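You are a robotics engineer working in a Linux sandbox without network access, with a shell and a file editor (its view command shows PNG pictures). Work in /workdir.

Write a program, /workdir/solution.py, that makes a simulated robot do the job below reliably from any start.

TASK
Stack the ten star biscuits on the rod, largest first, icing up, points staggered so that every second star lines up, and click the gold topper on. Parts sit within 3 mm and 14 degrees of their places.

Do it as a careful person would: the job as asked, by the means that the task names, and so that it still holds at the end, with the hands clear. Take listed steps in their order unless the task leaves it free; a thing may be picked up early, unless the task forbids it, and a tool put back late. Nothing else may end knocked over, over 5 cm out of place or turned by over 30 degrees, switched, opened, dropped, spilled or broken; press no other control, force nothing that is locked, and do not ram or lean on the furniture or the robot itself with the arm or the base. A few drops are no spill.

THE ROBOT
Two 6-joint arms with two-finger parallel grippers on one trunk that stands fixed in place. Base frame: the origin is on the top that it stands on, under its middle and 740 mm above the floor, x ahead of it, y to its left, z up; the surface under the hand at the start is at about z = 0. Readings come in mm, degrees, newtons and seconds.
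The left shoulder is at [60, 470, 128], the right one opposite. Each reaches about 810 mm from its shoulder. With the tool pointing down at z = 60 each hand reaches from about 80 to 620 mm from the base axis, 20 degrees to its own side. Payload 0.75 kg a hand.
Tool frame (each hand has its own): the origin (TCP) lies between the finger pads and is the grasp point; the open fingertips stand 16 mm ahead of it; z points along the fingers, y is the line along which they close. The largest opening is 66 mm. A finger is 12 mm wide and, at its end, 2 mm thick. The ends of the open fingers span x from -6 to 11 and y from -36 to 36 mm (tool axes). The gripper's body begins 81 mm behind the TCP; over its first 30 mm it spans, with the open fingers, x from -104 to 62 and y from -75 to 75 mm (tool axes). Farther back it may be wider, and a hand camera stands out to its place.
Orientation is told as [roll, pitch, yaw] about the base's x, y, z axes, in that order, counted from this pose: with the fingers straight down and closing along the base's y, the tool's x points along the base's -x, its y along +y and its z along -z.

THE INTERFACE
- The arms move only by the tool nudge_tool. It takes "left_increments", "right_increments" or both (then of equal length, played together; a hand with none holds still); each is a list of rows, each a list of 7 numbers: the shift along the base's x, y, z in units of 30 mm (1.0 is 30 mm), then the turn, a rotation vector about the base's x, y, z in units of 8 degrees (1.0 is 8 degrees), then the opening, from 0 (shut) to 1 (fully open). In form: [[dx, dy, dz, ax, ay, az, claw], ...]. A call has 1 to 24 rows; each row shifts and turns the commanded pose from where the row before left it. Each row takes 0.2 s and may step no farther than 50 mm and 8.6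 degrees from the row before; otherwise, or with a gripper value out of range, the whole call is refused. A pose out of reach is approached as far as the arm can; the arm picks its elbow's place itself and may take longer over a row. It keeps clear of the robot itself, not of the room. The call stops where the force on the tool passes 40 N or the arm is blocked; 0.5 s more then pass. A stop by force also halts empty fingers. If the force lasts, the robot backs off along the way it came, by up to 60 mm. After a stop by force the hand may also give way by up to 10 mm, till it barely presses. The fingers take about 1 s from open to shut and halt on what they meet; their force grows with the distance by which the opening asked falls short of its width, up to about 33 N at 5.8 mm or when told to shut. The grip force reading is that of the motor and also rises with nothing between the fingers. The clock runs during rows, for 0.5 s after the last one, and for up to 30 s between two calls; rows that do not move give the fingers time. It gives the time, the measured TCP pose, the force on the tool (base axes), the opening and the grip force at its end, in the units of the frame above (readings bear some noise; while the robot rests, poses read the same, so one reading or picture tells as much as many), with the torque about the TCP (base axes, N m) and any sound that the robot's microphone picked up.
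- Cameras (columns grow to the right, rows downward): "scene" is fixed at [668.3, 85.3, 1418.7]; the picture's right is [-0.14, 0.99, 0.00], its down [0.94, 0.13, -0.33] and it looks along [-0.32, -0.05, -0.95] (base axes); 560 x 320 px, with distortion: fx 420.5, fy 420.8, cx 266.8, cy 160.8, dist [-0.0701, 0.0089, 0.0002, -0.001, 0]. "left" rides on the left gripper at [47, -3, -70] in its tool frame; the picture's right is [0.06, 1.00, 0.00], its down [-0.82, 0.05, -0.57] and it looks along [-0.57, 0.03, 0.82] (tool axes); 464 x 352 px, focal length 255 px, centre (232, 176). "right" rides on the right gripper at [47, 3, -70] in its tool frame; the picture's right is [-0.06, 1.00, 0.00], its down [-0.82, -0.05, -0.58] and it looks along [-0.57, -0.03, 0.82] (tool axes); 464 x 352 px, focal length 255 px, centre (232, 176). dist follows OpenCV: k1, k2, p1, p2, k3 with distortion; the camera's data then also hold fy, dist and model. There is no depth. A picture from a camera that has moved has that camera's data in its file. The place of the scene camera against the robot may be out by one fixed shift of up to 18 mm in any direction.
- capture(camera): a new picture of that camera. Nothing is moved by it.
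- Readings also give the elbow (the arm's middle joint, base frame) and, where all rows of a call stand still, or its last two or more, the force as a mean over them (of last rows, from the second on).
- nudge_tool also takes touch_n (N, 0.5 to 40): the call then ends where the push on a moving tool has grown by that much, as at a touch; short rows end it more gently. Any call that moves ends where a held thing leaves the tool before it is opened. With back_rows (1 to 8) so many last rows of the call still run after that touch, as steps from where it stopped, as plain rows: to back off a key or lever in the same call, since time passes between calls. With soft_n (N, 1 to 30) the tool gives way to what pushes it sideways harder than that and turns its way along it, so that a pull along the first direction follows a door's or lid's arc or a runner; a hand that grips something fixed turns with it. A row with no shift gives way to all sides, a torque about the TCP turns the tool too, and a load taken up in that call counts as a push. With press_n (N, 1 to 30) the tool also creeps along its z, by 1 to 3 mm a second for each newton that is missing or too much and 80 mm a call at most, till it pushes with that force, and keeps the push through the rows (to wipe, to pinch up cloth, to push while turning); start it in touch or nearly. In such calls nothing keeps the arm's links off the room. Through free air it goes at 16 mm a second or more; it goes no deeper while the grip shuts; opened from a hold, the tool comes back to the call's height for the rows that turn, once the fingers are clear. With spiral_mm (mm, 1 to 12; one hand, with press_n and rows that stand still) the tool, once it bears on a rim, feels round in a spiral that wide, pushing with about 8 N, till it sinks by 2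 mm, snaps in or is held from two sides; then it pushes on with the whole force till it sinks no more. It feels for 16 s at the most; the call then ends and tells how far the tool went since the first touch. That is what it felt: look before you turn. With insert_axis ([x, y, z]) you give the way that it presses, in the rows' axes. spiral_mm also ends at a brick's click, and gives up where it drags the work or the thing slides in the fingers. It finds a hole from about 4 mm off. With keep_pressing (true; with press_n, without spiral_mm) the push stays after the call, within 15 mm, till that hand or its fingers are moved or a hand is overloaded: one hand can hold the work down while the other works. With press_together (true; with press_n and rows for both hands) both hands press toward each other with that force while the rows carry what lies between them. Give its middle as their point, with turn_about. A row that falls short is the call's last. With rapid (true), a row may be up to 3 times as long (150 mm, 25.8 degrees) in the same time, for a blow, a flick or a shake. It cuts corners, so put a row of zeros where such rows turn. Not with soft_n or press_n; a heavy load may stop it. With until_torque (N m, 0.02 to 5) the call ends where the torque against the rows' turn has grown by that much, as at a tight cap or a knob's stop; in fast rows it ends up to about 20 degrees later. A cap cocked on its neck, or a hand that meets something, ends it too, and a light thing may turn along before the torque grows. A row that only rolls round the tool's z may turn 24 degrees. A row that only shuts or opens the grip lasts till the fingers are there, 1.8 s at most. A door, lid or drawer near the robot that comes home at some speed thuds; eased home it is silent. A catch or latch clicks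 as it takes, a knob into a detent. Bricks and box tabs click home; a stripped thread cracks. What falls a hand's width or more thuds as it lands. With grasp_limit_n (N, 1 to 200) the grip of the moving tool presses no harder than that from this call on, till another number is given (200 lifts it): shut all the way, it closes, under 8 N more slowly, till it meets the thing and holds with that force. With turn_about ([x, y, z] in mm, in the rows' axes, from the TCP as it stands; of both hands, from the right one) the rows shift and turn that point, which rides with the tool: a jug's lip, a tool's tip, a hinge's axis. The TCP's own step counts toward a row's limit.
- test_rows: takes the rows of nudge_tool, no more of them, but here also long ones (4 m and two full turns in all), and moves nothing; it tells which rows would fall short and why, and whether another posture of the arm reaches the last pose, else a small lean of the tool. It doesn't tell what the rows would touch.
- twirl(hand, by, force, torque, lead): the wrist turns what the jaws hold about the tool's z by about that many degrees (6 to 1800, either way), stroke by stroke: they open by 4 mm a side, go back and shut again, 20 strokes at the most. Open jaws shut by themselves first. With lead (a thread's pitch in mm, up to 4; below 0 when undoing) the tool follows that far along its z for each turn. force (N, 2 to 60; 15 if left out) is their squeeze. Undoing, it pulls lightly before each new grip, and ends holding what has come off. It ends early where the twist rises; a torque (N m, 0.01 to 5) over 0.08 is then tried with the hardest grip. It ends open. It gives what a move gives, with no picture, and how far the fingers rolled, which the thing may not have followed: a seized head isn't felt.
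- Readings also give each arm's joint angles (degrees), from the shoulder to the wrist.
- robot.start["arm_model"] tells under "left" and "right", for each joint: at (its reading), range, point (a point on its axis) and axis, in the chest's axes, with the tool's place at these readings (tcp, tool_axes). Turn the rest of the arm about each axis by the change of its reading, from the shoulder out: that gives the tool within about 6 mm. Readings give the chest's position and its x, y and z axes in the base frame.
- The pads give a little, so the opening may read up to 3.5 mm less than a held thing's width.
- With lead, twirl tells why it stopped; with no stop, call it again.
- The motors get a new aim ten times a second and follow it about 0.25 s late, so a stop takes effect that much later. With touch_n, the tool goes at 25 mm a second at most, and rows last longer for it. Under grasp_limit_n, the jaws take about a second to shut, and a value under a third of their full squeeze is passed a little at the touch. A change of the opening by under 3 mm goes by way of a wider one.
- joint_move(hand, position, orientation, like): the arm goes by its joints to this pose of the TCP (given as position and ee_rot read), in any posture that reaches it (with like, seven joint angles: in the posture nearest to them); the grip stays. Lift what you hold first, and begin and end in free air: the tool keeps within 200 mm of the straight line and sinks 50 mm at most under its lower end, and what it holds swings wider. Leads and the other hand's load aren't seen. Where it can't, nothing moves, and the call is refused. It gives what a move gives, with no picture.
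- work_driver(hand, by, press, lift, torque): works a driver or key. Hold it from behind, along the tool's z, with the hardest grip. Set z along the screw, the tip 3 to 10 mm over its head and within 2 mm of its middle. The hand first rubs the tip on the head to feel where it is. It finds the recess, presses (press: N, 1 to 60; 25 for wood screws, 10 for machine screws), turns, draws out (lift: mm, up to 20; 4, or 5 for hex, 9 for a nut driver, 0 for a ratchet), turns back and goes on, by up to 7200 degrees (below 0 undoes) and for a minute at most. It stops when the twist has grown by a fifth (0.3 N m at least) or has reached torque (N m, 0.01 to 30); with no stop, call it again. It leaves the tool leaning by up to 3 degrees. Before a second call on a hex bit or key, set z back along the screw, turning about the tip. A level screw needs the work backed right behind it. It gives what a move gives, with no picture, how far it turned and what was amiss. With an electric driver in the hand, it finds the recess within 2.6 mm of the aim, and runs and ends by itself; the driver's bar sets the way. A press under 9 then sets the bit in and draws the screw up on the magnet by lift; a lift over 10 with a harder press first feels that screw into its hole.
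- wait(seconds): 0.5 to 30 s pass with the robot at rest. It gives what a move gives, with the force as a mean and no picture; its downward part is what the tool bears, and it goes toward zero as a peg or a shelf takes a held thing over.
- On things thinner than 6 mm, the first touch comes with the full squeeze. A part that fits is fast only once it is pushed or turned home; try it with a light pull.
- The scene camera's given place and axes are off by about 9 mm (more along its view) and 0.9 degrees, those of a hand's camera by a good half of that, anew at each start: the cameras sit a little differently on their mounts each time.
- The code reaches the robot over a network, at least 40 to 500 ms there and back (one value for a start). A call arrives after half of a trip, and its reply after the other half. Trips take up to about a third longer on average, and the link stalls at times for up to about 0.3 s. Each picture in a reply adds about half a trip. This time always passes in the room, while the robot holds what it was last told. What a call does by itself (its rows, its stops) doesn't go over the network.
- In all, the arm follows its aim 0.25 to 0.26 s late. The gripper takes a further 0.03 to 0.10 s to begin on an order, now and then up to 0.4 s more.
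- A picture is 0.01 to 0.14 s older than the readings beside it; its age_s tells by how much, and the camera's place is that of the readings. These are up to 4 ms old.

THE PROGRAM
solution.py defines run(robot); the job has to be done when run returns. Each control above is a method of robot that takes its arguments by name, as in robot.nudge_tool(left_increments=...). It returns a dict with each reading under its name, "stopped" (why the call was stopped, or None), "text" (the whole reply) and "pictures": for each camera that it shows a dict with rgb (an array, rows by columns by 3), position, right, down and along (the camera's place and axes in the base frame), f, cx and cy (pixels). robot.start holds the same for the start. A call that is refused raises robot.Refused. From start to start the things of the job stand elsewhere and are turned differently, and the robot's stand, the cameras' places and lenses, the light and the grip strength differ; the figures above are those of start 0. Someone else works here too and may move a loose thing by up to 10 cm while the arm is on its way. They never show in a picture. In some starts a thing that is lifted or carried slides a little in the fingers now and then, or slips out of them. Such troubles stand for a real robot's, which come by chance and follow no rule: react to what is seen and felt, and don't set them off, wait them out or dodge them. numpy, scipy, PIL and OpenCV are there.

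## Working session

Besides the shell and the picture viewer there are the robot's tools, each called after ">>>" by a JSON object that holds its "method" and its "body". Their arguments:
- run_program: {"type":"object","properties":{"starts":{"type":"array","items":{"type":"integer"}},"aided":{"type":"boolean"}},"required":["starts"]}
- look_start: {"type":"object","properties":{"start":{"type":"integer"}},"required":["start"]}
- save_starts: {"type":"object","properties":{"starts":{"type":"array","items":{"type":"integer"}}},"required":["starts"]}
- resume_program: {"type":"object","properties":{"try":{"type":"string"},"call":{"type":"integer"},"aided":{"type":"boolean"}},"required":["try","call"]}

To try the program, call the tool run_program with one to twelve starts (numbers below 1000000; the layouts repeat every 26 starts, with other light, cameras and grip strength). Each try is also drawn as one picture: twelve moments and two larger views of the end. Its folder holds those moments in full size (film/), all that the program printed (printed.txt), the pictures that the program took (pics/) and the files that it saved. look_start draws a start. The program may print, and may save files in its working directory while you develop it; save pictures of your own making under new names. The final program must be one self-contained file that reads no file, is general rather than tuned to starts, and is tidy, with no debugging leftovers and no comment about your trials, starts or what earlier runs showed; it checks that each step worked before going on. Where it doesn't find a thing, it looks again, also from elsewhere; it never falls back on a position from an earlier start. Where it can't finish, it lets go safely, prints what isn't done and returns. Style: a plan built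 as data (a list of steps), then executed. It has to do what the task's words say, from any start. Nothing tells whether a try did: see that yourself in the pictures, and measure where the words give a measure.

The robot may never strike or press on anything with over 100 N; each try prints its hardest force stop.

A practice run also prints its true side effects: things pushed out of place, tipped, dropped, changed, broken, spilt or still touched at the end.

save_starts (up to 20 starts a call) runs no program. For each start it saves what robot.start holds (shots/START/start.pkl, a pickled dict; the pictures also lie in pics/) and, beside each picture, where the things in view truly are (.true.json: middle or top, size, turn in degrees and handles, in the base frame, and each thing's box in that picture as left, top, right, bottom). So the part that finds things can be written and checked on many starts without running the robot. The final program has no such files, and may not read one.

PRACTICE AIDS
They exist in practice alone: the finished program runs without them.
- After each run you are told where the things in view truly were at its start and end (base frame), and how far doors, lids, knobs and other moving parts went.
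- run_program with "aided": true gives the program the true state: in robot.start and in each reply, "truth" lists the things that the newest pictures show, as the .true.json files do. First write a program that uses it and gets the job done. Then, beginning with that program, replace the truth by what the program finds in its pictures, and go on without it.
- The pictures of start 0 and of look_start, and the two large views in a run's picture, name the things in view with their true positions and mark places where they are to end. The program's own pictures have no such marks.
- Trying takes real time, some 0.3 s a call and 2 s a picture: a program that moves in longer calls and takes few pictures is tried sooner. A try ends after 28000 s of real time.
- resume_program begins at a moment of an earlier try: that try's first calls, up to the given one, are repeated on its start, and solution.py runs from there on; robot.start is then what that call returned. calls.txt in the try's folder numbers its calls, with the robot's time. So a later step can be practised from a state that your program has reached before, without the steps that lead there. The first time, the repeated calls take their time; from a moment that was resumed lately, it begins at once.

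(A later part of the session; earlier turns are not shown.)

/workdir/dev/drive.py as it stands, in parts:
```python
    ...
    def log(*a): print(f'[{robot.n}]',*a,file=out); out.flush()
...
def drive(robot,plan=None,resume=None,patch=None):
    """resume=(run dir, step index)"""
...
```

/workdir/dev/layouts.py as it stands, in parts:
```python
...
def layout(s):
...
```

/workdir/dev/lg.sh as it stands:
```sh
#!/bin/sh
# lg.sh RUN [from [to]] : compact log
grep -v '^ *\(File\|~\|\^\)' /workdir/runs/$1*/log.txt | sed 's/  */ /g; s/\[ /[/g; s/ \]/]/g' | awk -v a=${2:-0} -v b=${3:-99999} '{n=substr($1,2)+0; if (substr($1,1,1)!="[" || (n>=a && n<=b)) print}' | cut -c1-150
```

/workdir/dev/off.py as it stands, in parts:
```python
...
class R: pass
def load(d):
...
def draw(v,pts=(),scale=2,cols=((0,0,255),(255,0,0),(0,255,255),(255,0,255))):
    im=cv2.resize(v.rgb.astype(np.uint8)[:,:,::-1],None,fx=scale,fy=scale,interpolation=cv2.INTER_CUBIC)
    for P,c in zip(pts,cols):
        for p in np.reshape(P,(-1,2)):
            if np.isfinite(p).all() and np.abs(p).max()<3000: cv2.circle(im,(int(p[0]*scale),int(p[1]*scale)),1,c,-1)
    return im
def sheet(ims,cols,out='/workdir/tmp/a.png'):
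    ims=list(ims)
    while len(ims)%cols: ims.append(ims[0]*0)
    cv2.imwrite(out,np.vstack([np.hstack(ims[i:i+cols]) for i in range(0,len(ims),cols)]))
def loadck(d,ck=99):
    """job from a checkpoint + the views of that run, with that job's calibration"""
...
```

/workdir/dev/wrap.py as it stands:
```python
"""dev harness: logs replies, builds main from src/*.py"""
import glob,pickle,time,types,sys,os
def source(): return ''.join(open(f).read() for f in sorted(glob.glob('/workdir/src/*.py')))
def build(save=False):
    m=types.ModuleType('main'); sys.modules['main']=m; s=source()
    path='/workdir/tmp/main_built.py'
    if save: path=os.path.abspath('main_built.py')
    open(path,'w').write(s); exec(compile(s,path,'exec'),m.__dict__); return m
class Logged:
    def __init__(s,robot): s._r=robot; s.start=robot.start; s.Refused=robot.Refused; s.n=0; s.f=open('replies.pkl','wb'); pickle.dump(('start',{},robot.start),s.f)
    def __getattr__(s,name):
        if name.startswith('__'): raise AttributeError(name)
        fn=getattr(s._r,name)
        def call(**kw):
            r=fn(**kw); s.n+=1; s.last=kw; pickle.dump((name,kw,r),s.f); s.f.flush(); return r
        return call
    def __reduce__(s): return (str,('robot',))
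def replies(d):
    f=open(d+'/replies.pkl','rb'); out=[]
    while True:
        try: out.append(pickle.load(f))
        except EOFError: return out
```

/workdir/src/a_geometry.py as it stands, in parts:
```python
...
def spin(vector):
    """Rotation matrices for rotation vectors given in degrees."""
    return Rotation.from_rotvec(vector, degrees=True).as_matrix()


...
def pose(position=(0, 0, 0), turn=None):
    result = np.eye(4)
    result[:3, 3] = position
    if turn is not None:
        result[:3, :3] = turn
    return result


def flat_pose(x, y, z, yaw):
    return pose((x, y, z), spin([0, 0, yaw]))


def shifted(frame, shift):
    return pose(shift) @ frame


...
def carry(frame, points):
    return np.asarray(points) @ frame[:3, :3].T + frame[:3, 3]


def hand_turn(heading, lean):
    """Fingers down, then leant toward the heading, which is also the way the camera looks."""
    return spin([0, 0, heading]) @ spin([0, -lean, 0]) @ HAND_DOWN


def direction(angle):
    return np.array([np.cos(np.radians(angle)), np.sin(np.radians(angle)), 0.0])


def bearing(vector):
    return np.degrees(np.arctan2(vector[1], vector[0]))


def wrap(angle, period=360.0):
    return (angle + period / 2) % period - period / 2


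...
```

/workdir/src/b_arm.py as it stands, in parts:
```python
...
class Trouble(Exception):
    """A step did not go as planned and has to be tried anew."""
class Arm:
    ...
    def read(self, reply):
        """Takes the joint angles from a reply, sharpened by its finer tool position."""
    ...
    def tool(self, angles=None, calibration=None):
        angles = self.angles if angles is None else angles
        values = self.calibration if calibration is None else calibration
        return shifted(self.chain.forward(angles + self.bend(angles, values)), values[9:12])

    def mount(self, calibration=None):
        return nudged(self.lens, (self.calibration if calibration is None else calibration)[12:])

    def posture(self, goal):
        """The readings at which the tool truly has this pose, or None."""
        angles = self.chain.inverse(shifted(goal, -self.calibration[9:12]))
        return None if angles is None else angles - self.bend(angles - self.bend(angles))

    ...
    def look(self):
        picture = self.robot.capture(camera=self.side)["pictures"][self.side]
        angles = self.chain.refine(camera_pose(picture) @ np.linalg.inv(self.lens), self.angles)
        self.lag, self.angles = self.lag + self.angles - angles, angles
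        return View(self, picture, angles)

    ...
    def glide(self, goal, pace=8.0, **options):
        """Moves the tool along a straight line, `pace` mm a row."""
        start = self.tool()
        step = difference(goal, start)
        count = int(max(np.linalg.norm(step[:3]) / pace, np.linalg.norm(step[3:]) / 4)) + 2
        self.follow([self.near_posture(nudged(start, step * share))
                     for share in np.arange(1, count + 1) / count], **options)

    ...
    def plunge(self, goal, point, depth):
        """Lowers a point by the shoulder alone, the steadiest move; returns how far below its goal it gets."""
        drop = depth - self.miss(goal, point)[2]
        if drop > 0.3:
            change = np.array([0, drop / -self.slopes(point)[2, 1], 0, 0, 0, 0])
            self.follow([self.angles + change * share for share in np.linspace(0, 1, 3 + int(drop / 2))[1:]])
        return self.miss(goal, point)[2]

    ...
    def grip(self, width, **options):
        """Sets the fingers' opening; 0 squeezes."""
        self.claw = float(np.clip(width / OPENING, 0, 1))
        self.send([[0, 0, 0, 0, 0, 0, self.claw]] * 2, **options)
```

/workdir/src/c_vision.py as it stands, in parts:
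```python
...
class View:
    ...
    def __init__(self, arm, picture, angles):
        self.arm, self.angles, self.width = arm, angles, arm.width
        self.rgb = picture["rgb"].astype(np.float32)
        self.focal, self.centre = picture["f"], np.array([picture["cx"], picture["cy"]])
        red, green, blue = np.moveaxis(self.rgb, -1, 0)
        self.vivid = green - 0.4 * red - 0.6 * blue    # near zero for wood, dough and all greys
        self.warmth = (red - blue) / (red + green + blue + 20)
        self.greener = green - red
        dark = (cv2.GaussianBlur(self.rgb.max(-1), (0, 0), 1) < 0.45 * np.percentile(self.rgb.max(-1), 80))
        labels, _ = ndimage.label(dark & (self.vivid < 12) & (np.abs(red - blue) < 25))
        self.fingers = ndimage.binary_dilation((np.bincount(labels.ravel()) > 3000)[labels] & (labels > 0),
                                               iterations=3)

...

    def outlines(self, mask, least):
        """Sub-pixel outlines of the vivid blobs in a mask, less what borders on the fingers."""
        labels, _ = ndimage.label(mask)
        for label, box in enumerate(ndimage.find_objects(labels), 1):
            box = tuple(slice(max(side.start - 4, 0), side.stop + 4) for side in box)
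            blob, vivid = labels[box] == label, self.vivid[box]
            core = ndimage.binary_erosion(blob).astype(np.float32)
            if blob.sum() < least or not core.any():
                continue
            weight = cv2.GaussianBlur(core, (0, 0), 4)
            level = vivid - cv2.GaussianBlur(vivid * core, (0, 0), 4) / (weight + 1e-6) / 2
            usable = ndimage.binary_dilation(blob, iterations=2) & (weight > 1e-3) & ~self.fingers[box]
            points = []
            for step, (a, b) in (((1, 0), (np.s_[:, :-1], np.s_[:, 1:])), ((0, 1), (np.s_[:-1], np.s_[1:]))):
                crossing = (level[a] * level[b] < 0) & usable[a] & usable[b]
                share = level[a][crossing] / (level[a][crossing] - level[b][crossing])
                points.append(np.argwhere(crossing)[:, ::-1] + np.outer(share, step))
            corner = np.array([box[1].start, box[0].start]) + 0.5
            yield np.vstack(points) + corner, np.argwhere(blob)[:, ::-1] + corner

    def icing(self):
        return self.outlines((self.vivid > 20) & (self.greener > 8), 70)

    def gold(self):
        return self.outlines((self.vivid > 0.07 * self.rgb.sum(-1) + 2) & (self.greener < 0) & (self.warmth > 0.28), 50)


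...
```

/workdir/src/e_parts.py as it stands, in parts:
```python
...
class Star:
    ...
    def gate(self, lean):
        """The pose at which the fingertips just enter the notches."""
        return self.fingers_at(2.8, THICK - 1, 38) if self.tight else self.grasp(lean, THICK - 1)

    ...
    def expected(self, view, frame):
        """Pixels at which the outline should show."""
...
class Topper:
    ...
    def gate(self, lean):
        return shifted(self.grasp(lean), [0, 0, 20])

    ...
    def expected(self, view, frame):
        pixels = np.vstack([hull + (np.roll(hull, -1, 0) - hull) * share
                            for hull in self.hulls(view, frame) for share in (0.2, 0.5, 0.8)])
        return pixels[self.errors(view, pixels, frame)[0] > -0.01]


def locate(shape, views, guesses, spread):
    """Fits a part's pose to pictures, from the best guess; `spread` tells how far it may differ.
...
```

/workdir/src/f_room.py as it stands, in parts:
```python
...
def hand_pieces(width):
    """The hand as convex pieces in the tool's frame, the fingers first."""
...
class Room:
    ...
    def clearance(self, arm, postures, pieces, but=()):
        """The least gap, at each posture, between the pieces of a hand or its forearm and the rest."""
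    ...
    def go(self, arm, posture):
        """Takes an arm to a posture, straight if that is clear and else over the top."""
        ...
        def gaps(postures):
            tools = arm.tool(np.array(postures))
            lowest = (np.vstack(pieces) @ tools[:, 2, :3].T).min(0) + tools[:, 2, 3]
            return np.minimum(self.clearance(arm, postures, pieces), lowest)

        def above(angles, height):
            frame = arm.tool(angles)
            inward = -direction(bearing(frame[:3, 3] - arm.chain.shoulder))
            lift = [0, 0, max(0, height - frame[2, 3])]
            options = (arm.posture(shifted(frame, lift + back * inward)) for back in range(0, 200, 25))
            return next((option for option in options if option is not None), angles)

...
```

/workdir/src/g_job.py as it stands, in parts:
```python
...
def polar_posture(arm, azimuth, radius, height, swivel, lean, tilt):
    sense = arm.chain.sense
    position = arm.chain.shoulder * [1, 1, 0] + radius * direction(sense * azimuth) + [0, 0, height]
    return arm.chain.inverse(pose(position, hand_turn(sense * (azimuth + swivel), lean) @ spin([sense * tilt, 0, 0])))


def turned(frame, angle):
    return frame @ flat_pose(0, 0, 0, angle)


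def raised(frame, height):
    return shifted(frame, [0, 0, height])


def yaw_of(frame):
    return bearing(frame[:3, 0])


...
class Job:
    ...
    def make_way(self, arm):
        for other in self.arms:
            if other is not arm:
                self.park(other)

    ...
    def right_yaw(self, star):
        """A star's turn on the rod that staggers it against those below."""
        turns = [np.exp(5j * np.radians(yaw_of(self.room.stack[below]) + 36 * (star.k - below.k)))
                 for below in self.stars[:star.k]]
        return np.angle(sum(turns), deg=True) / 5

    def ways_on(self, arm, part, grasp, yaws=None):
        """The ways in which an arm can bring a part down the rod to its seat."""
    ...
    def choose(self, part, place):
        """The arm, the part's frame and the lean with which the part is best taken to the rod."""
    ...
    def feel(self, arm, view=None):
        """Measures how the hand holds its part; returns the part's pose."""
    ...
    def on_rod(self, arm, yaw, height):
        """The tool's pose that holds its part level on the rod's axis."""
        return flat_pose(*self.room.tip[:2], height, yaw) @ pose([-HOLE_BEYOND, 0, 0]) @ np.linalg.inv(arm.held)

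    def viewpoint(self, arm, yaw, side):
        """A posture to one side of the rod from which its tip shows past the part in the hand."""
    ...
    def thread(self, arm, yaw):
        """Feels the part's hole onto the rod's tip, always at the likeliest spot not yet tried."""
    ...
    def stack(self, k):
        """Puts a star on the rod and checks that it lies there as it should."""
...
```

```bash
cd /workdir && cat runs/033_start1/log.txt | tail -8; cat > tmp/t1.py <<'E'
import sys; sys.path.insert(0,'/workdir/dev')
from off import *
_,job=pickle.load(open('/workdir/runs/032_start1/ck99.pkl','rb'))
part=job.topper; place=job.room.loose[part]; print(place[:3,3],m.yaw_of(place))
frames=[m.turned(place,a) for a in range(0,360,180)]
for arm in job.arms:
  for lean in (12,0,24,36,-12):
    grasp=part.grasp(lean)
    for f in frames:
        tools=[m.raised(t,h) for t in (grasp,part.gate(lean)) for h in (0,45)]
        ps=[arm.posture(f@t) for t in tools]
        if all(p is not None for p in ps):
            print(arm.side,lean,round(m.yaw_of(f)),job.room.clearance(arm,ps,m.hand_pieces(40),[part]).round(1),job.room.clearance(arm,ps,m.hand_pieces(66),[part]).round(1),ps[0].round(0))
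for s in range(26):
    L=layout(s); print(s,[ (k,np.round(v,0)) for k,v in L.items() if 'top' in k or 'stand' in k] if isinstance(L,dict) else L)
    if s==0: print(type(L))
E
python tmp/t1.py 2>&1 | cut -c1-260 | head -60; cat dev/layouts.py
```

```text
    def s1(job): job.pick(job.topper)
                 ~~~~~~~~^^^^^^^^^^^^
  File "/workdir/runs/033_start1/main_built.py", line 1227, in pick
    self.room.go(arm, arm.posture(raised(frame @ part.gate(lean), 45)))
    ~~~~~~~~~~~~^^^^^^^^^^^^^^^^^^^^^^^^^^^^^^^^^^^^^^^^^^^^^^^^^^^^^^^
  File "/workdir/runs/033_start1/main_built.py", line 954, in go
    raise Trouble(f"the {arm.side} arm has no clear way")
main.Trouble: the left arm has no clear way
[-29.24  92.46   3.8 ] 91.32125328987814
left 12 91 [-5.8 -5.5 -7.7 -7.4] [-5.8 -5.5 -7.7 -7.4] [ 102.   22.   97.    0.   75. -170.]
left 12 -89 [-16.3 -16.  -14.9 -14.6] [-16.3 -16.  -14.9 -14.6] [105.   9. 116.  -7.  44.  18.]
left 0 91 [11.  11.2 10.7 11. ] [11.  11.2 10.7 11. ] [ 103.   15.  108.   -2.   59. -167.]
left 0 -89 [-26.7 -27.  -26.8 -27. ] [-26.7 -27.  -26.8 -27. ] [103.  16. 106.  -2.  60.  13.]
left 24 -89 [20.4 20.7 20.1 20.4] [20.4 20.7 20.1 20.4] [107.   5. 126. -20.  29.  31.]
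left 36 -89 [26.2 41.1 26.3 43.6] [26.2 41.1 26.3 43.6] [110.   2. 135. -65.  17.  78.]
left -12 91 [27.5 27.7 26.6 26.9] [27.5 27.7 26.6 26.9] [ 105.    8.  118.   -8.   44. -162.]
left -12 -89 [-26.7 -26.9 -26.7 -27. ] [-26.7 -26.9 -26.7 -27. ] [101.  23.  95.   0.  75.  10.]
right 12 91 [-36.2 -36.7 -36.7 -36.5] [-36.2 -36.7 -36.7 -36.5] [100.  41.  63.  -1.  63.   7.]
right 24 91 [-28.  -28.2 -28.2 -28.3] [-28.  -28.2 -28.2 -28.3] [100.  33.  80.  -4.  42.  10.]
right 36 91 [-27.8 -28.  -27.9 -28.1] [-27.8 -28.  -27.9 -28.1] [101.  29.  93. -13.  23.  19.]
Traceback (most recent call last):
  File "/workdir/tmp/t1.py", line 15, in <module>
    L=layout(s); print(s,[ (k,np.round(v,0)) for k,v in L.items() if 'top' in k or 'stand' in k] if isinstance(L,dict) else L)
                                                                     ^^^^^^^^^^
TypeError: argument of type 'int' is not iterable
import json,numpy as np
def layout(s):
    T={}
    for cam in ('scene','left','right'):
        for t in json.load(open(f'/workdir/shots/{s}/pics/000_{cam}.true.json'))['things']:
            n=t['name']
            if n=='iced star biscuit':
                k=int(round((116-t['size'][0])/8.35)); R=61-4.4*k; a=np.radians(t['yaw']+90)
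                T[k]=(t['centre'][0]-0.08*R*np.cos(a),t['centre'][1]-0.08*R*np.sin(a),t['yaw']+90)
            else: T[n]=(t['centre'][0],t['centre'][1],t['yaw'])
    return T
```

```bash
cd /workdir && python - <<'E'
import re
s=open('src/f_room.py').read()
a=s.index("        def above(angles, height):")
new='''        def above(angles, height, back):
            frame = arm.tool(angles)
            inward = -direction(bearing(frame[:3, 3] - arm.chain.shoulder))
            lift = [0, 0, max(0, height - frame[2, 3])]
            options = (arm.posture(shifted(frame, lift + way * inward)) for way in range(back, back + 200, 25))
            return next((option for option in options if option is not None), angles)

        ends = gaps([arm.angles, posture])
        best = (-np.inf, None)
        for back, height in product((0, 70, 140), (0, 100, 160, 215, 250, 290)):
            corners = [arm.angles, above(arm.angles, height, 0), above(arm.angles, height, back),
                       above(posture, height, back), above(posture, height, 0), posture]
            path = np.vstack([np.linspace(a, b, 2 + int(np.abs(b - a).max() / 1.5)) for a, b in zip(corners, corners[1:])])
            tools = arm.tool(path)[:, :3, 3]
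            wanted = np.minimum.reduce([np.full(len(path), 30.0)] + [
                gap - 1 + 0.15 * np.linalg.norm(tools - end, axis=1) for gap, end in zip(ends, tools[[0, -1]])])
            spare = gaps(path)
            if (spare - wanted).min() > best[0]:
                best = ((spare - wanted).min(), corners, spare.min())
            if best[0] > 0:
                break
        if best[0] < 0 and best[2] < min(3, *ends):
            raise Trouble(f"the {arm.side} arm has no clear way")
        corners = best[1]
        arm.travel(*[later for earlier, later in zip(corners, corners[1:]) if np.abs(later - earlier).max() > 0.3]
                   or [posture])
'''
open('src/f_room.py','w').write(s[:a]+new)
E
cat > dev/dry.py <<'E'
"""planner dry run on the true layouts"""
import sys,time; sys.path.insert(0,'/workdir/dev')
from off import *
def dry(s):
    r=R(); r.start=pickle.load(open(f'/workdir/shots/{s}/start.pkl','rb')); job=m.Job(r); L=layout(s); room=job.room; out=[]; worst=[99]
    def travel(arm,*ps):
        pieces=m.hand_pieces(arm.width)+([m.carry(arm.held,arm.part.corners)] if arm.part else [])
        c=[arm.angles,*ps]; path=np.vstack([np.linspace(a,b,20) for a,b in zip(c,c[1:])])
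        if room.tip is not None: worst[0]=min(worst[0],room.clearance(arm,path,pieces).min())
        arm.angles=np.array(ps[-1])
    m.Arm.travel=travel
    for a in job.arms: a.angles=m.polar_posture(a,*m.PARKED)
    for k in range(10):
        if k not in L: return print(s,'star',k,'unknown')
        room.loose[job.stars[k]]=m.flat_pose(L[k][0],L[k][1],0,L[k][2])
    t=L['star topper']; room.loose[job.topper]=m.flat_pose(t[0],t[1],0,t[2]); room.tip=np.r_[L['biscuit tree stand'][:2],153.]
    for part in job.stars+[job.topper]:
        try:
            worst[0]=99; t0=time.process_time()
            arm,frame,lean=job.choose(part,room.loose[part]); job.make_way(arm); arm.width=66
            room.go(arm,arm.posture(m.raised(frame@part.gate(lean),45)))
            arm.part,arm.held=part,np.linalg.inv(part.grasp(lean)); del room.loose[part]; arm.width=part.span; arm.claw=0
            arm.angles=arm.posture(m.raised(frame@part.grasp(lean),45))
            ways=job.ways_on(arm,part,part.grasp(lean))
            if not ways: raise m.Trouble('no way on')
            yaw=m.yaw_of(ways[0][1])
            for side in (-1,1): room.go(arm,job.viewpoint(arm,yaw,side))
            out.append(f'{arm.side[0]}{lean}'+(f'(gap {worst[0]:.0f})' if worst[0]<8 else '')+(f'(cost {ways[0][0]:.0f})' if ways[0][0]>4 else '')+(f'({time.process_time()-t0:.0f}s)' if time.process_time()-t0>4 else ''))
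        except m.Trouble as e:
            out.append(f'[{part.name}: {e}]'); room.loose.pop(part,None); yaw=0 if part is job.topper or not part.k else job.right_yaw(part); ways=None
        room.stack[part]=m.flat_pose(*room.tip[:2],part.seat,yaw)
        if ways: arm.angles=arm.posture(m.raised(room.stack[part]@part.grasp(lean),16)@m.pose([0,0,-45]))
        arm.part=None; arm.width=part.opening
    print(s,*out,flush=True)
if __name__=='__main__':
    for s in map(int,sys.argv[1:]): dry(s)
E
(OMP_NUM_THREADS=1 python dev/dry.py $(seq 0 12) > tmp/d1.txt 2>&1 & OMP_NUM_THREADS=1 python dev/dry.py $(seq 13 25) > tmp/d2.txt 2>&1; wait); cat tmp/d1.txt tmp/d2.txt
```

```text
0 r27(cost 12) r30(4s) l30 r24 l24 r18(4s) r24 r18 l24 r24 r12(4s)
1 r27(cost 11) r30 l30 r30 l24 r24(5s) l24 l30 l18 l18 l24(4s)
2 r27(cost 11) l30 l30 l24 l30(5s) l30(4s) l18 r18 r24 l18 l12(5s)
3 r27(cost 11) l24 l24 r30 l24 r18 l24 r18 l24 r18 r12
4 l27(cost 11)(6s) r30 l24 r24 l24(gap 2) r18 l24 r18 l24 l24 r12
5 r27(gap 5)(cost 12) r30 l30(7s) r24 l24(5s) r24(4s) l24 r18 l18 r24 r12
6 r27(gap -4)(cost 11) l30 l30 l30 l30 r18 r24 r24(6s) l18 r30 l12
7 r27(cost 10) l24 l30 r30 l24 l24 l24 r24 l18 r30 l0
8 [star 1: the left camera gets no view of the rod] r30 l30 r24 l30 r24 r24 r18 l30 r24 r12
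9 r27(gap 4)(cost 10) l24 l24 r24 l24 l24(5s) l24(4s) r18 l24(4s) l30 l12(4s)
10 r27(cost 11) r30(4s) l30 r24 l24 r30 l18 r18 l24 l30 r12
11 r27(cost 11) l24 l30 r30 l24 r18 l24 l24(5s) l18 r24 l12
12 r27(gap -5)(cost 12) r30(5s) l30 r24 l24 r18 l24 l24(4s) l18 r24 l12
13 r27(cost 12) r30(4s) l30 r24 l24 r18(4s) r24 r24(4s) l18 r24 l12
14 r27(cost 11) r30 l30 l30 l24(5s) r18 l24 r24 l18 l36 l12
15 r27(cost 11) l24 l30 r30 l30(gap 7) r18 l24 r18 l24 l24 l12
16 r27(cost 11) r30(4s) l30 r24 l30 r18 l24 r18 r24 r24 l12
17 r27(cost 11) l30 l30 r24 r30 r18 l30 r18 l24 r24 l12(7s)
18 r27(cost 11) r30 l30 l30 l36(gap 5)(5s) r12 l24 r18 l18 r18 r0(6s)
19 r27(cost 10)(5s) l24 l30 l30 l24(4s) l24(4s) l24 r18(gap 6) l18 r18 l12
20 r27(cost 12) r30 l30 r24 l24 r18 r30 r24 l24 l24 r12
21 star 9 unknown
22 r27(gap -4)(cost 11) r30(4s) l30 r24 l24 l30 l24 r24 r30(gap 0) r18 l12
23 r27(cost 12) r30 l36 r24 l30 r18 r24 r18 l24 r18 l24
24 r27(cost 11) r30 l30 r24 l30 l24(4s) l24 l24 l18(5s) r24 l12(4s)
25 r27(gap 2)(cost 10)(6s) l24(gap 7) l30 l24(4s) [star 5: no arm reaches star 5] l24(6s) l18 r18 r24 r24(4s) l12
```

>>> {"method": "resume_program", "body": {"try": "032_start1", "call": 484}}

```text
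start 1: the program ran to its end; ended at 860 s after 12 calls; force stops 0; side effects: st top is still touched; picture: runs/034_start1/film.png
truly, at the start (base frame, mm): biscuit tree stand middle [263.0, 5.0, 77.0], turned 15.0 degrees; iced star biscuit middle [304.0, -345.0, 6.0], turned 157.0 degrees; iced star biscuit middle [212.0, 190.0, 6.0], turned -32.0 degrees; iced star biscuit middle [488.0, 380.0, 6.0], turned 16.0 degrees; iced star biscuit middle [490.0, -117.0, 6.0], turned 128.0 degrees; iced star biscuit middle [289.0, 383.0, 6.0], turned -109.0 degrees; iced star biscuit middle [101.0, -31.0, 6.0], turned 10.0 degrees; iced star biscuit middle [447.0, 87.0, 6.0], turned 127.0 degrees; iced star biscuit middle [170.0, -178.0, 6.0], turned 68.0 degrees; iced star biscuit middle [430.0, 272.0, 6.0], turned -100.0 degrees; iced star biscuit middle [344.0, 244.0, 6.0], turned 4.0 degrees; star topper middle [-30.0, 93.0, 23.0], turned -89.0 degrees
truly, at the end (base frame, mm): biscuit tree stand middle [262.0, 4.0, 77.0], turned 15.0 degrees; iced star biscuit middle [267.0, 0.0, 28.0], turned -128.0 degrees; iced star biscuit middle [263.0, 8.0, 40.0], turned -20.0 degrees; iced star biscuit middle [261.0, 9.0, 52.0], turned 16.0 degrees; iced star biscuit middle [258.0, 2.0, 64.0], turned 124.0 degrees; iced star biscuit middle [265.0, 2.0, 76.0], turned -128.0 degrees; iced star biscuit middle [263.0, 8.0, 88.0], turned -16.0 degrees; iced star biscuit middle [261.0, 1.0, 100.0], turned 164.0 degrees; iced star biscuit middle [260.0, 6.0, 112.0], turned 56.0 degrees; iced star biscuit middle [263.0, 3.0, 124.0], turned -130.0 degrees; iced star biscuit middle [263.0, 6.0, 136.0], turned -20.0 degrees; star topper middle [293.0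, 15.0, 215.0], turned -74.0 degrees
```

```bash
cd /workdir; dev/lg.sh 034; ls runs/034_start1/pics | tail
```

```text
[484] === step 99 []
[484] choose the topper left [-29.24 92.46 3.8 -0.42 0.26 -88.68] lean 24
[486] locate the topper [-31.9 92.8 4.9 -0.4 1.5 -94.2] 0.76 in hand [3.9 -2.2 -111.9 -2. 0.4 -5.5] w 66.3
[487] glide z=65.1 err [0.6 0.3 -0.1 -0.5 -0. 0.3] F [-1. -0.3 5.4]
[488] locate the topper [-31.7 93.4 5. 0.1 1.1 -99.5] 0.76 in hand [1.1 1.8 -60.1 -0.6 0.1 -5.6] w 40.0
[489] glide z=46.7 err [-3.6 1.8 -3.1 -0.2 0.2 0.] F [-1.4 -1.4 6.]
[489] plunge 0.0 err [-3.6 1.8 -1.6 -0.2 0.2 0.] F [-1.4 -1.4 6.]
[490] grip 0.0 -> 9.3 32.9
[491] glide z=81.7 err [1.3 1.6 3.8 0. -0.7 0.2] F [-0.6 -0.6 -8.4]
[492] locate the topper [-29.8 93.7 51.1 -1.4 1.2 -96.1] 0.74 in hand [5.3 -0.3 -35.4 -0.8 -1.5 3.4] w 9.3
[492] locate the topper [-29.9 93.3 50.6 -1. 0.9 -105.2] 0.85 in hand [5.7 -0.3 -35.9 -0.6 -1.1 -5.7] w 9.3
[492] === step 100 []
[492] yaw -75.00000000000003
[494] locate the topper [228.6 -8.7 183.5 -0.7 -1.1 -70.1] 0.83 in hand [6.9 -0.1 -37. 0.2 -3.2 -0.9] w 9.3
[496] locate the topper [291.5 10.4 192.7 1.5 0.9 -75.3] 0.76 in hand [7.5 -0.1 -38. 0.3 -1.2 -1.2] w 9.3
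[496] rod [260.99 -1.26 153.86] share 0.74 2
541_left.json
541_left.png
543_left.json
543_left.png
547_left.json
547_left.png
549_left.json
549_left.png
551_left.json
551_left.png
```

```bash
cd /workdir && cat > tmp/t2.py <<'E'
import sys; sys.path.insert(0,'/workdir/dev')
from off import *
job,views=loadck('034_start1')
arm=job.arms[0]; T=job.topper; ims=[]
G={486:m.flat_pose(-31.9,92.8,4.9,-94.2),488:m.flat_pose(-31.7,93.4,5,-99.5)}
for n,v in views.items():
    F=G.get(n, v.tool@arm.held)
    F,sh=m.locate(T,[v],[F],[3,3,3,5,5,5]); rel=np.linalg.inv(v.camera)@F
    e=T.expected(v,rel); c=e.mean(0).astype(int)
    im=draw(v,[e,np.vstack([o for o,_ in v.gold()])][:1],4)
    x0=int(np.clip(c[0]-60,0,464-120)); y0=int(np.clip(c[1]-60,0,352-120))
    ims.append(im[y0*4:y0*4+480,x0*4:x0*4+480]); print(n,sh)
ims.append(cv2.resize(draw(views[496],[],2)[:, 112:816],(480,480)))
sheet(ims,3)
E
python tmp/t2.py
```

```text
486 0.7450980392156863
488 0.7575757575757576
492 0.8918918918918919
494 0.8297872340425532
496 0.7555555555555555
```

View /workdir/tmp/a.png

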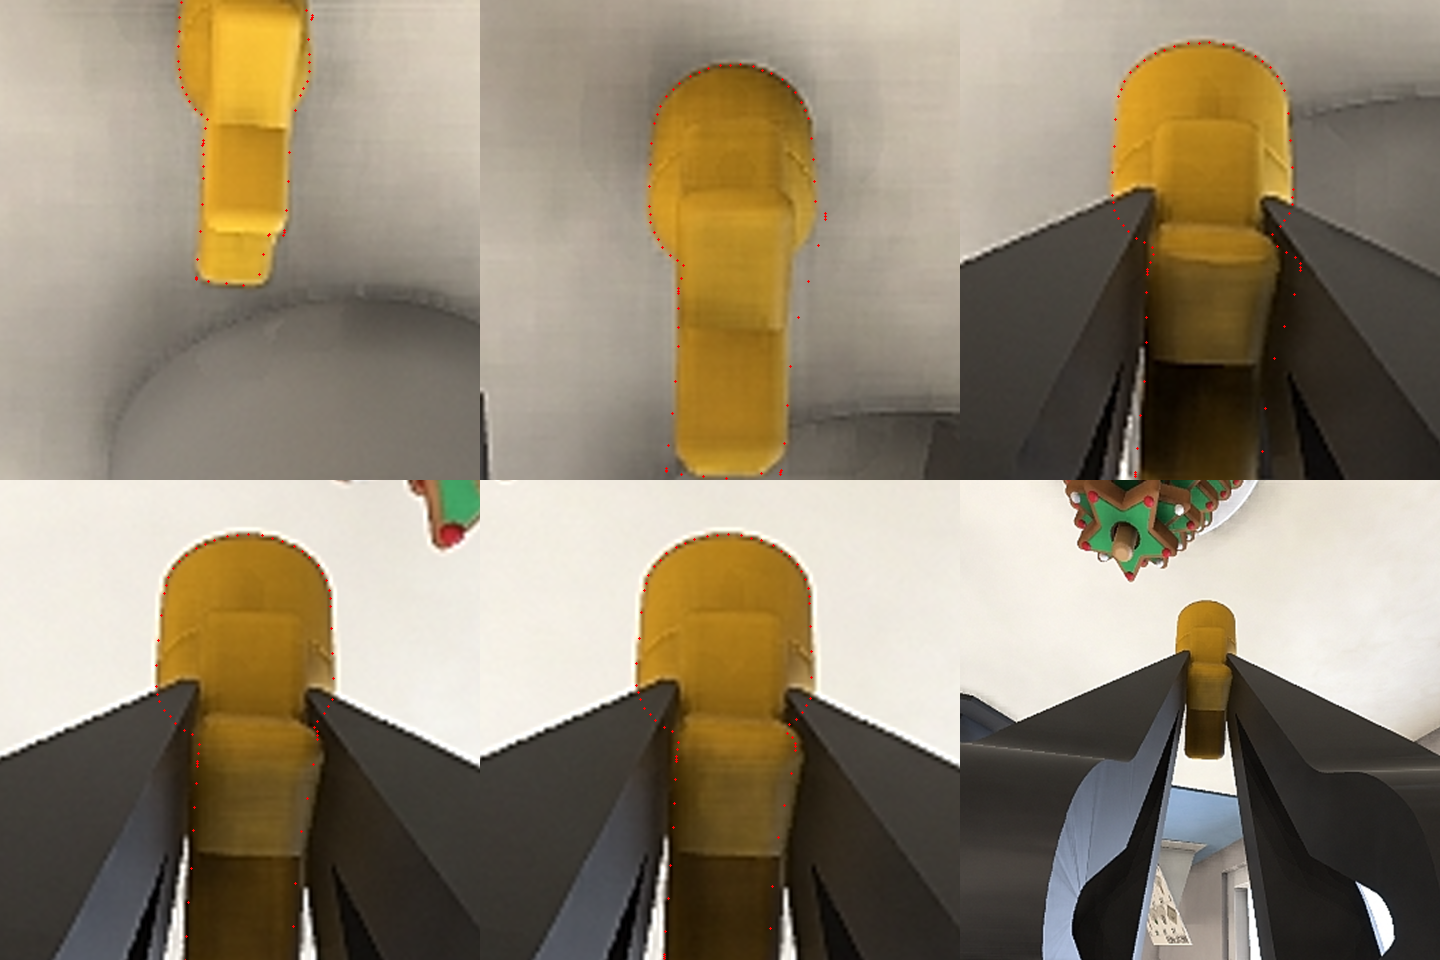

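```bash
cd /workdir && python - <<'E'
import sys; sys.path.insert(0,'/workdir/dev')
import wrap
keys=set()
for n,k,r in wrap.replies('runs/032_start1'): keys|=set(r)
print(keys); print(r['text'][:600]); 
rs=wrap.replies('runs/034_start1'); print(rs[-2][2]['text'])
E
cat > solution.py <<'E'
import sys; sys.path.insert(0,'/workdir/dev')
import drive
def plan(m):
    def s1(job):
        arm=next(a for a in job.arms if a.part); job.thread(arm,job.yaw)
    def s2(job):
        arm=next(a for a in job.arms if a.part); hole=arm.held[:3,3]
        for d in (11,13,15,17,19,21):
            goal=job.on_rod(arm,job.yaw,job.room.tip[2])
            arm.plunge(goal,hole,d); m.log(arm.reply['text'][-160:].replace('\n',' | ')); 
            if 'click' in arm.reply['text']: m.log('CLICK')
            job.feel(arm)
    return [(None,)]*99+[(s1,),(s2,)]
def run(robot): drive.drive(robot,plan,('034_start1',99))
E
```

```text
{'left_wrist_force', "right joints allow a turn about the tool's z of", 'taken', 'left_moment', 'chest axes', "left joints allow a turn about the tool's z of", 'chest position', 'arm_model', 'right_grip_force', 'text', 'stopped', 'pictures', 'clock', 'left_joint angles', 'right_joint angles', 'left_grip_force', 'left_elbow', 'right_ee_rot', 'right_moment', 'left_ee_rot', 'right_elbow', 'left_position', 'left_gripper_width', 'right_gripper_width', 'right_mean force', 'right_wrist_force', 'left_mean force', 'right_position'}
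taken
clock: 859.3
left_position: [295.8, 26.6, 227.9]
left_ee_rot: [2.1, -18.4, -76.2]
left_wrist_force: [-8.1, 12.9, -7.0]
left_moment: [-0.32, -0.25, 0.08]
left_gripper_width: 9.3
left_grip_force: 33.4
left_joint angles: [60.9, 16.0, 0.0, 70.6, 2.8, 75.1, -15.3]
left_elbow: [127.1, 348.2, 399.0]
right_position: [317.0, -469.3, 262.8]
right_ee_rot: [-0.1, -1.6, 0.0]
right_wrist_force: [-0.7, 0.3, 0.0]
right_moment: [-0.02, -0.01, 0.02]
right_gripper_width: 57.2
right_grip_force: 0.0
right_joint angles: [0.2, -20.1, 0.0, 103.9, -0.1, 94.6, 0.1]
right_elbow: [12.3, -468.8, 432.5]
left joints allow a turn about the tool's z of: [160.0, -190.0]
chest position: [0.2, -0.0, 128.0]
chest axes: [[1.0, 0.0, 0.0], [0.0, 1.0, 0.0], [0.0, 0.0, 1.0]]
```

>>> {"method": "resume_program", "body": {"try": "034_start1", "call": 496}}

```text
start 1: the program ran to its end; ended at 874 s after 7 calls; force stops 0; side effects: st top is still touched; picture: runs/035_start1/film.png
truly, at the start (base frame, mm): biscuit tree stand middle [263.0, 5.0, 77.0], turned 15.0 degrees; iced star biscuit middle [304.0, -345.0, 6.0], turned 157.0 degrees; iced star biscuit middle [212.0, 190.0, 6.0], turned -32.0 degrees; iced star biscuit middle [488.0, 380.0, 6.0], turned 16.0 degrees; iced star biscuit middle [490.0, -117.0, 6.0], turned 128.0 degrees; iced star biscuit middle [289.0, 383.0, 6.0], turned -109.0 degrees; iced star biscuit middle [101.0, -31.0, 6.0], turned 10.0 degrees; iced star biscuit middle [447.0, 87.0, 6.0], turned 127.0 degrees; iced star biscuit middle [170.0, -178.0, 6.0], turned 68.0 degrees; iced star biscuit middle [430.0, 272.0, 6.0], turned -100.0 degrees; iced star biscuit middle [344.0, 244.0, 6.0], turned 4.0 degrees; star topper middle [-30.0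, 93.0, 23.0], turned -89.0 degrees
truly, at the end (base frame, mm): biscuit tree stand middle [262.0, 4.0, 77.0], turned 15.0 degrees; iced star biscuit middle [267.0, 0.0, 28.0], turned -128.0 degrees; iced star biscuit middle [263.0, 8.0, 40.0], turned -20.0 degrees; iced star biscuit middle [261.0, 9.0, 52.0], turned 16.0 degrees; iced star biscuit middle [258.0, 2.0, 64.0], turned 124.0 degrees; iced star biscuit middle [265.0, 2.0, 76.0], turned -128.0 degrees; iced star biscuit middle [263.0, 8.0, 88.0], turned -16.0 degrees; iced star biscuit middle [261.0, 1.0, 100.0], turned 164.0 degrees; iced star biscuit middle [260.0, 6.0, 112.0], turned 56.0 degrees; iced star biscuit middle [263.0, 3.0, 124.0], turned -130.0 degrees; iced star biscuit middle [263.0, 6.0, 136.0], turned -20.0 degrees; star topper middle [263.0, 1.0, 175.0], turned -74.0 degrees
failed at <function plan.<locals>.s1 at 0x7fcb430da520> [] Trouble('the topper is not in the hand as it was')
```

```bash
cd /workdir; dev/lg.sh 035
```

```text
[496] === step 99 []
[497] glide z=207.0 err [-1.2 -0.4 3.5 0. -0.2 0.1] F [8.2 -14.7 4.]
[498] locate the topper [258. 1.3 173. -0.1 -0.1 -72.] 0.60 in hand [7.5 -0.2 -37.9 0.3 -1.1 1.7] w 9.0
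[498] locate the topper [257.9 1.4 173.1 -0.4 -0.2 -72.] 0.60 in hand [7.4 -0.2 -37.8 0.3 -1.4 1.7] w 9.0
[499] plunge -5.5 err [-3.1 -1.5 0.6 -0.1 2.1 3.] F [-4. 9.4 -1.2]
[501] centre err [-0.1 0.4 1.5 0.7 1.4 2.4] q [66. 15. 79. 0. 67. -11.]
[502] plunge 2.5 err [1.2 1.2 -0.9 0.8 1.3 2.4] F [-2.6 7.6 5.1]
[503] locate the topper [261.1 -2.1 153.7 1.6 -0.5 -72.8] 0.49 in hand [7.1 -0.1 -37.9 0.3 -1. 1.6] w 9.0
[503] locate the topper [261.1 -2.1 153.7 1.6 -0.5 -72.7] 0.48 in hand [7.1 -0.1 -37.9 0.3 -1. 1.6] w 9.0
[503] TROUBLE the topper is not in the hand as it was
Traceback (most recent call last):
main.Trouble: the topper is not in the hand as it was
```

```bash
cd /workdir && cat > tmp/t2.py <<'E'
import sys; sys.path.insert(0,'/workdir/dev')
from off import *
job,views=loadck('035_start1'); ims=[]
for n,v in views.items():
    r,g,b=np.moveaxis(v.rgb,-1,0); gold=np.minimum(v.vivid,0.36*(.636*r+.364*g-b))
    c=np.s_[50:210,155:315]
    ims.append(cv2.resize(v.rgb[c][:,:,::-1].astype(np.uint8),None,fx=3,fy=3,interpolation=cv2.INTER_CUBIC))
    ims.append(cv2.resize(np.clip(np.dstack([gold[c]]*3)*3+60,0,255).astype(np.uint8),None,fx=3,fy=3,interpolation=cv2.INTER_CUBIC))
    rel=(np.minimum(r,g)-b)/(np.minimum(r,g)+b+8)
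    ims.append(cv2.resize(np.clip(np.dstack([rel[c]]*3)*230+20,0,255).astype(np.uint8),None,fx=3,fy=3,interpolation=cv2.INTER_CUBIC))
    print(v.rgb[80:135:4,245].astype(int).tolist())
sheet(ims,3)
E
python tmp/t2.py
```

```text
[[174, 140, 108], [195, 162, 132], [179, 151, 126], [157, 112, 28], [156, 112, 25], [155, 111, 24], [149, 106, 23], [159, 114, 27], [159, 114, 24], [154, 110, 23], [147, 104, 21], [140, 99, 19], [135, 95, 19], [121, 84, 15]]
[[69, 59, 48], [82, 69, 55], [82, 62, 39], [173, 126, 32], [166, 118, 26], [166, 118, 28], [162, 115, 26], [173, 124, 32], [170, 121, 25], [165, 119, 27], [156, 109, 22], [147, 104, 21], [142, 101, 21], [129, 90, 17]]
```

View /workdir/tmp/a.png

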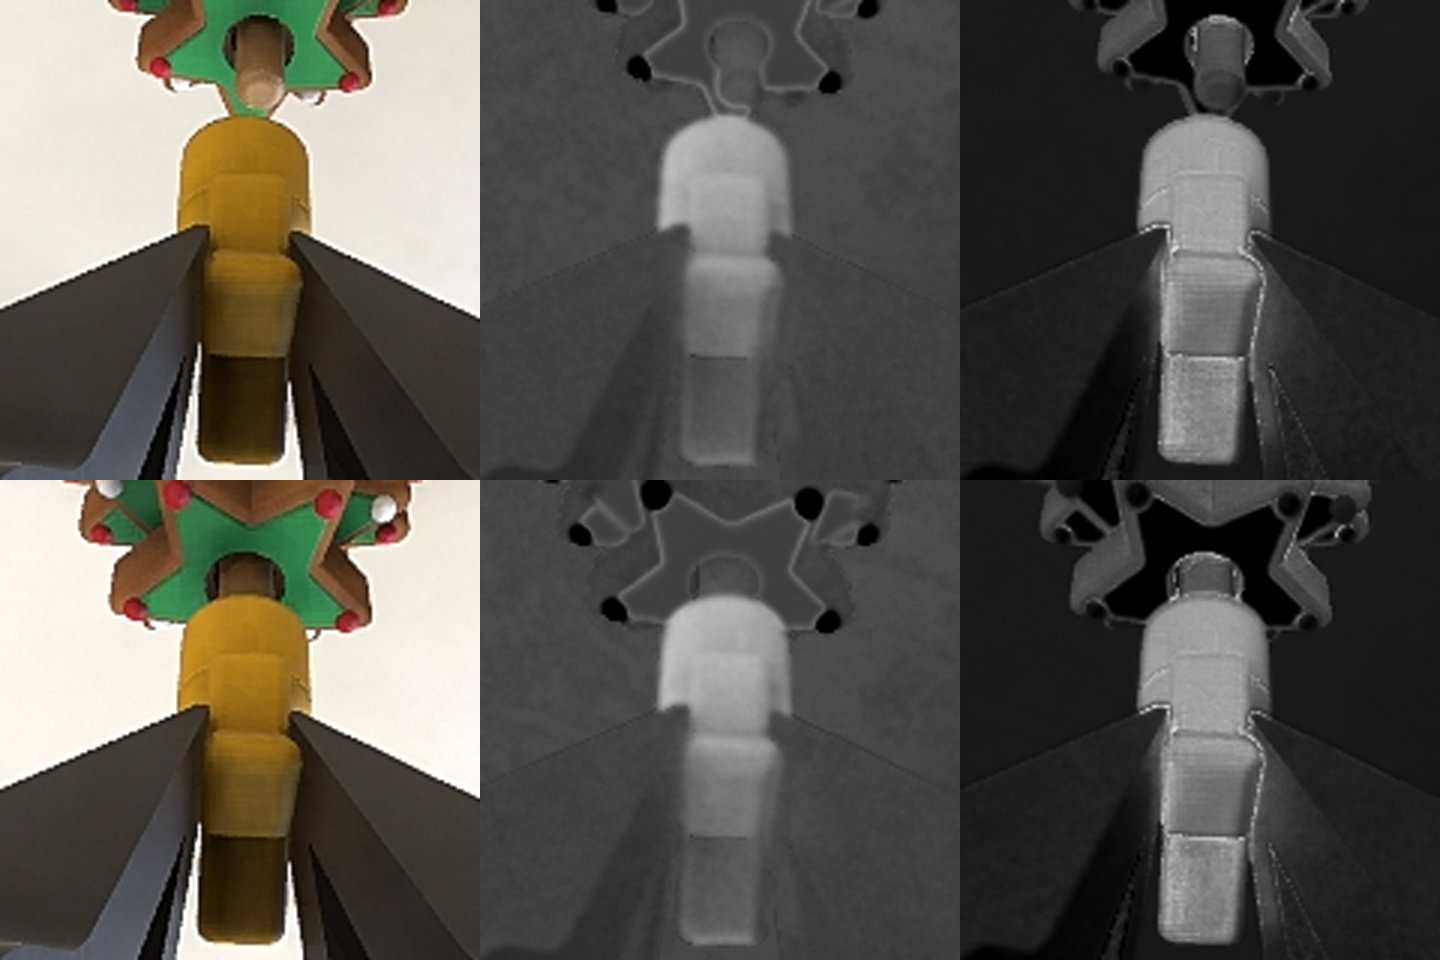

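```bash
cd /workdir && python - <<'E'
s=open('src/c_vision.py').read()
s=s.replace('''        self.warmth = (red - blue)''','''        self.golden = np.minimum(self.vivid, 0.23 * red + 0.13 * green - 0.36 * blue)    # and for icing too
        self.warmth = (red - blue)''')
s=s.replace('''    def outlines(self, mask, least):
        """Sub-pixel outlines of the vivid blobs in a mask, less what borders on the fingers."""''','''    def outlines(self, image, mask, least):
        """Sub-pixel outlines of the blobs in a mask, where an image falls to half, less what borders on the fingers."""''')
s=s.replace("blob, vivid = labels[box] == label, self.vivid[box]","blob, values = labels[box] == label, image[box]")
s=s.replace("level = vivid - cv2.GaussianBlur(vivid * core","level = values - cv2.GaussianBlur(values * core")
s=s.replace("return self.outlines((self.vivid > 20)","return self.outlines(self.vivid, (self.vivid > 20)")
s=s.replace("return self.outlines((self.vivid > 0.07 * self.rgb.sum(-1) + 2) & (self.greener < 0) & (self.warmth > 0.28), 50)",
"gold = (self.golden > 0.06 * self.rgb.sum(-1) + 2) & (self.greener < 0) & (self.warmth > 0.28)\n        return self.outlines(self.golden, gold, 50)")
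open('src/c_vision.py','w').write(s)
E
cat > solution.py <<'E'
import sys; sys.path.insert(0,'/workdir/dev')
import drive
def plan(m):
    np=m.np
    def s1(job):
        L,Rr=job.arms
        for head,lean,roll in ((-60,24,0),(-100,24,0),(-20,24,0),(10,24,0),(-85,100,0),(-85,70,60),(-85,70,-60)):
            T=m.pose((330,20,330),m.hand_turn(head,lean)@m.spin([0,0,roll])); q=L.posture(T)
            if q is None: m.log('noq',head,lean); continue
            L.travel(q); job.feel(L); c=m.carry(L.tool()@L.held,[0,0,20])
            for dist in (150,):
                cam=m.hand_turn(62,112); TR=m.pose((0,0,0),cam); C=TR@Rr.mount(); 
                TR=m.shifted(TR,c-m.carry(C,[0,-35,dist])); q=Rr.posture(TR)
                if q is None: m.log('noqR'); continue
                if Rr.tool()[1,3]<-300: Rr.grip(66); Rr.travel(Rr.posture(m.shifted(TR,[-60,-110,0])))
                Rr.travel(q); v=Rr.look(); m.log('VIEW',(np.linalg.inv(v.camera)@L.tool()@L.held).round(4).tolist())
    def s0(job):
        L=job.arms[0]; L.glide(m.raised(L.tool(),70))
    return [(None,)]*99+[(s0,),(s1,)]
def run(robot): drive.drive(robot,plan,('034_start1',99))
E
cat > tmp/t3.py <<'E'
import sys; sys.path.insert(0,'/workdir/dev')
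from off import *
_,job=pickle.load(open('/workdir/runs/034_start1/ck99.pkl','rb')); L,Rr=job.arms
for head,lean,roll in ((-60,24,0),(-100,24,0),(-20,24,0),(10,24,0),(-85,100,0),(-85,70,60),(-85,70,-60)):
    T=m.pose((330,20,330),m.hand_turn(head,lean)@m.spin([0,0,roll])); q=L.posture(T); c=m.carry(T@L.held,[0,0,20])
    TR=m.pose((0,0,0),m.hand_turn(62,112)); C=TR@Rr.mount(); TR=m.shifted(TR,c-m.carry(C,[0,-35,150])); 
    pl=np.vstack([m.carry(T,p) for p in m.hand_pieces(10)]); pr=np.vstack([m.carry(TR,p) for p in m.hand_pieces(66)])
    print(q, Rr.posture(TR), Rr.posture(m.shifted(TR,[-60,-110,0])) is not None,TR[:3,3], np.linalg.norm(pl[:,None]-pr,axis=2).min())
E
python tmp/t3.py
```

```text
[58.88 23.29 40.41 -2.19 94.45 -2.55] None False [302.09 -50.16 276.83] 63.94112400587831
None None False [297.28 -50.85 276.83] 65.71115580249037
None None False [305.33 -46.55 276.83] 59.80573341798667
None None False [305.77 -42.9  276.83] 59.777352229805395
None None False [300.18 -63.04 297.37] 61.575057454707455
[  46.14    1.68   93.44   63.41   43.29 -136.93] None False [300.92 -61.74 287.64] 65.60240535113302
[ 46.11   1.7   93.42  63.48  43.39 -16.99] None False [299.47 -62.01 288.02] 63.164692175705156
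```

```bash
cd /workdir && cat > tmp/t3.py <<'E'
import sys; sys.path.insert(0,'/workdir/dev')
from off import *
_,job=pickle.load(open('/workdir/runs/034_start1/ck99.pkl','rb')); L,Rr=job.arms
for head,lean,roll in ((-60,45,0),(-60,45,45),(-60,45,90),(-60,45,-45),(-60,45,-90),(-60,70,0),(-60,70,60)):
    T=m.pose((350,0,330),m.hand_turn(head,lean)@m.spin([0,0,roll])); q=L.posture(T); c=m.carry(T@L.held,[0,0,20])
    for rl in (65,):
        TR=m.pose((0,0,0),m.hand_turn(58,rl)); C=TR@Rr.mount(); TR=m.shifted(TR,c-m.carry(C,[0,-35,160])); 
        pl=np.vstack([m.carry(T,p) for p in m.hand_pieces(10)]); pr=np.vstack([m.carry(TR,p) for p in m.hand_pieces(66)])
        print(q, Rr.posture(TR), Rr.posture(m.shifted(TR,[-40,-70,0])) is not None,TR[:3,3], np.linalg.norm(pl[:,None]-pr,axis=2).min())
E
python tmp/t3.py
```

```text
[57.78 11.4  66.69 -0.76 59.12 -4.17] [ 56.26 -14.29 105.5    4.83  22.96  -6.39] True [313.55 -83.8  341.97] 60.422861297346536
[ 57.79  11.4   66.69  -0.83  59.1  -49.13] [ 56.19 -14.19 105.39   4.99  22.97  -6.56] True [314.15 -83.52 342.02] 60.84178327152115
[ 57.8   11.39  66.72  -0.85  59.04 -94.11] [ 56.09 -14.15 105.28   5.21  23.04  -6.81] True [314.7  -83.64 342.4 ] 68.00132503922445
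[57.77 11.39 66.71 -0.7  59.09 40.8 ] [ 56.26 -14.41 105.55   4.83  23.02  -6.39] True [313.24 -84.32 342.26] 57.58779324684188
[57.77 11.38 66.75 -0.68 59.03 85.79] [ 56.18 -14.46 105.51   4.99  23.12  -6.57] True [313.4  -84.77 342.73] 68.13991339598788
[ 57.5    1.58  93.55   7.03  17.27 -11.8 ] [ 55.38 -14.7  104.57   6.5   24.37  -8.24] True [315.95 -87.97 348.83] 65.71873084675306
[ 57.52   1.58  93.56   6.8   17.23 -71.58] [ 55.29 -14.56 104.4    6.68  24.4   -8.43] True [316.73 -87.61 349.04] 72.75787461346111
```

```bash
cd /workdir && python - <<'E'
s=open('solution.py').read()
s=s.replace("((-60,24,0),(-100,24,0),(-20,24,0),(10,24,0),(-85,100,0),(-85,70,60),(-85,70,-60))","((-60,45,0),(-60,45,45),(-60,45,90),(-60,45,-45),(-60,45,-90),(-60,70,0),(-60,70,60))").replace("(330,20,330)","(350,0,330)").replace("(150,)","(160,)").replace("62,112","58,65").replace("[-60,-110,0]","[-40,-70,0]")
open('solution.py','w').write(s)
E
```

```text
(no output)
```

>>> {"method": "resume_program", "body": {"try": "034_start1", "call": 496}}

```text
start 1: the program ran to its end; ended at 886 s after 13 calls; force stops 0; side effects: st top is still touched; picture: runs/036_start1/film.png
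truly, at the start (base frame, mm): biscuit tree stand middle [263.0, 5.0, 77.0], turned 15.0 degrees; iced star biscuit middle [304.0, -345.0, 6.0], turned 157.0 degrees; iced star biscuit middle [212.0, 190.0, 6.0], turned -32.0 degrees; iced star biscuit middle [488.0, 380.0, 6.0], turned 16.0 degrees; iced star biscuit middle [490.0, -117.0, 6.0], turned 128.0 degrees; iced star biscuit middle [289.0, 383.0, 6.0], turned -109.0 degrees; iced star biscuit middle [101.0, -31.0, 6.0], turned 10.0 degrees; iced star biscuit middle [447.0, 87.0, 6.0], turned 127.0 degrees; iced star biscuit middle [170.0, -178.0, 6.0], turned 68.0 degrees; iced star biscuit middle [430.0, 272.0, 6.0], turned -100.0 degrees; iced star biscuit middle [344.0, 244.0, 6.0], turned 4.0 degrees; star topper middle [-30.0, 93.0, 23.0], turned -89.0 degrees
truly, at the end (base frame, mm): biscuit tree stand middle [262.0, 4.0, 77.0], turned 15.0 degrees; iced star biscuit middle [267.0, 0.0, 28.0], turned -128.0 degrees; iced star biscuit middle [263.0, 8.0, 40.0], turned -20.0 degrees; iced star biscuit middle [261.0, 9.0, 52.0], turned 16.0 degrees; iced star biscuit middle [258.0, 2.0, 64.0], turned 124.0 degrees; iced star biscuit middle [265.0, 2.0, 76.0], turned -128.0 degrees; iced star biscuit middle [263.0, 8.0, 88.0], turned -16.0 degrees; iced star biscuit middle [261.0, 1.0, 100.0], turned 164.0 degrees; iced star biscuit middle [260.0, 6.0, 112.0], turned 56.0 degrees; iced star biscuit middle [263.0, 3.0, 124.0], turned -130.0 degrees; iced star biscuit middle [263.0, 6.0, 136.0], turned -20.0 degrees; star topper middle [355.0, -8.0, 316.0], turned -133.0 degrees
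failed at <function plan.<locals>.s1 at 0x7fe0ed22e5c0> [] Trouble('the topper is not in the hand as it was')
```

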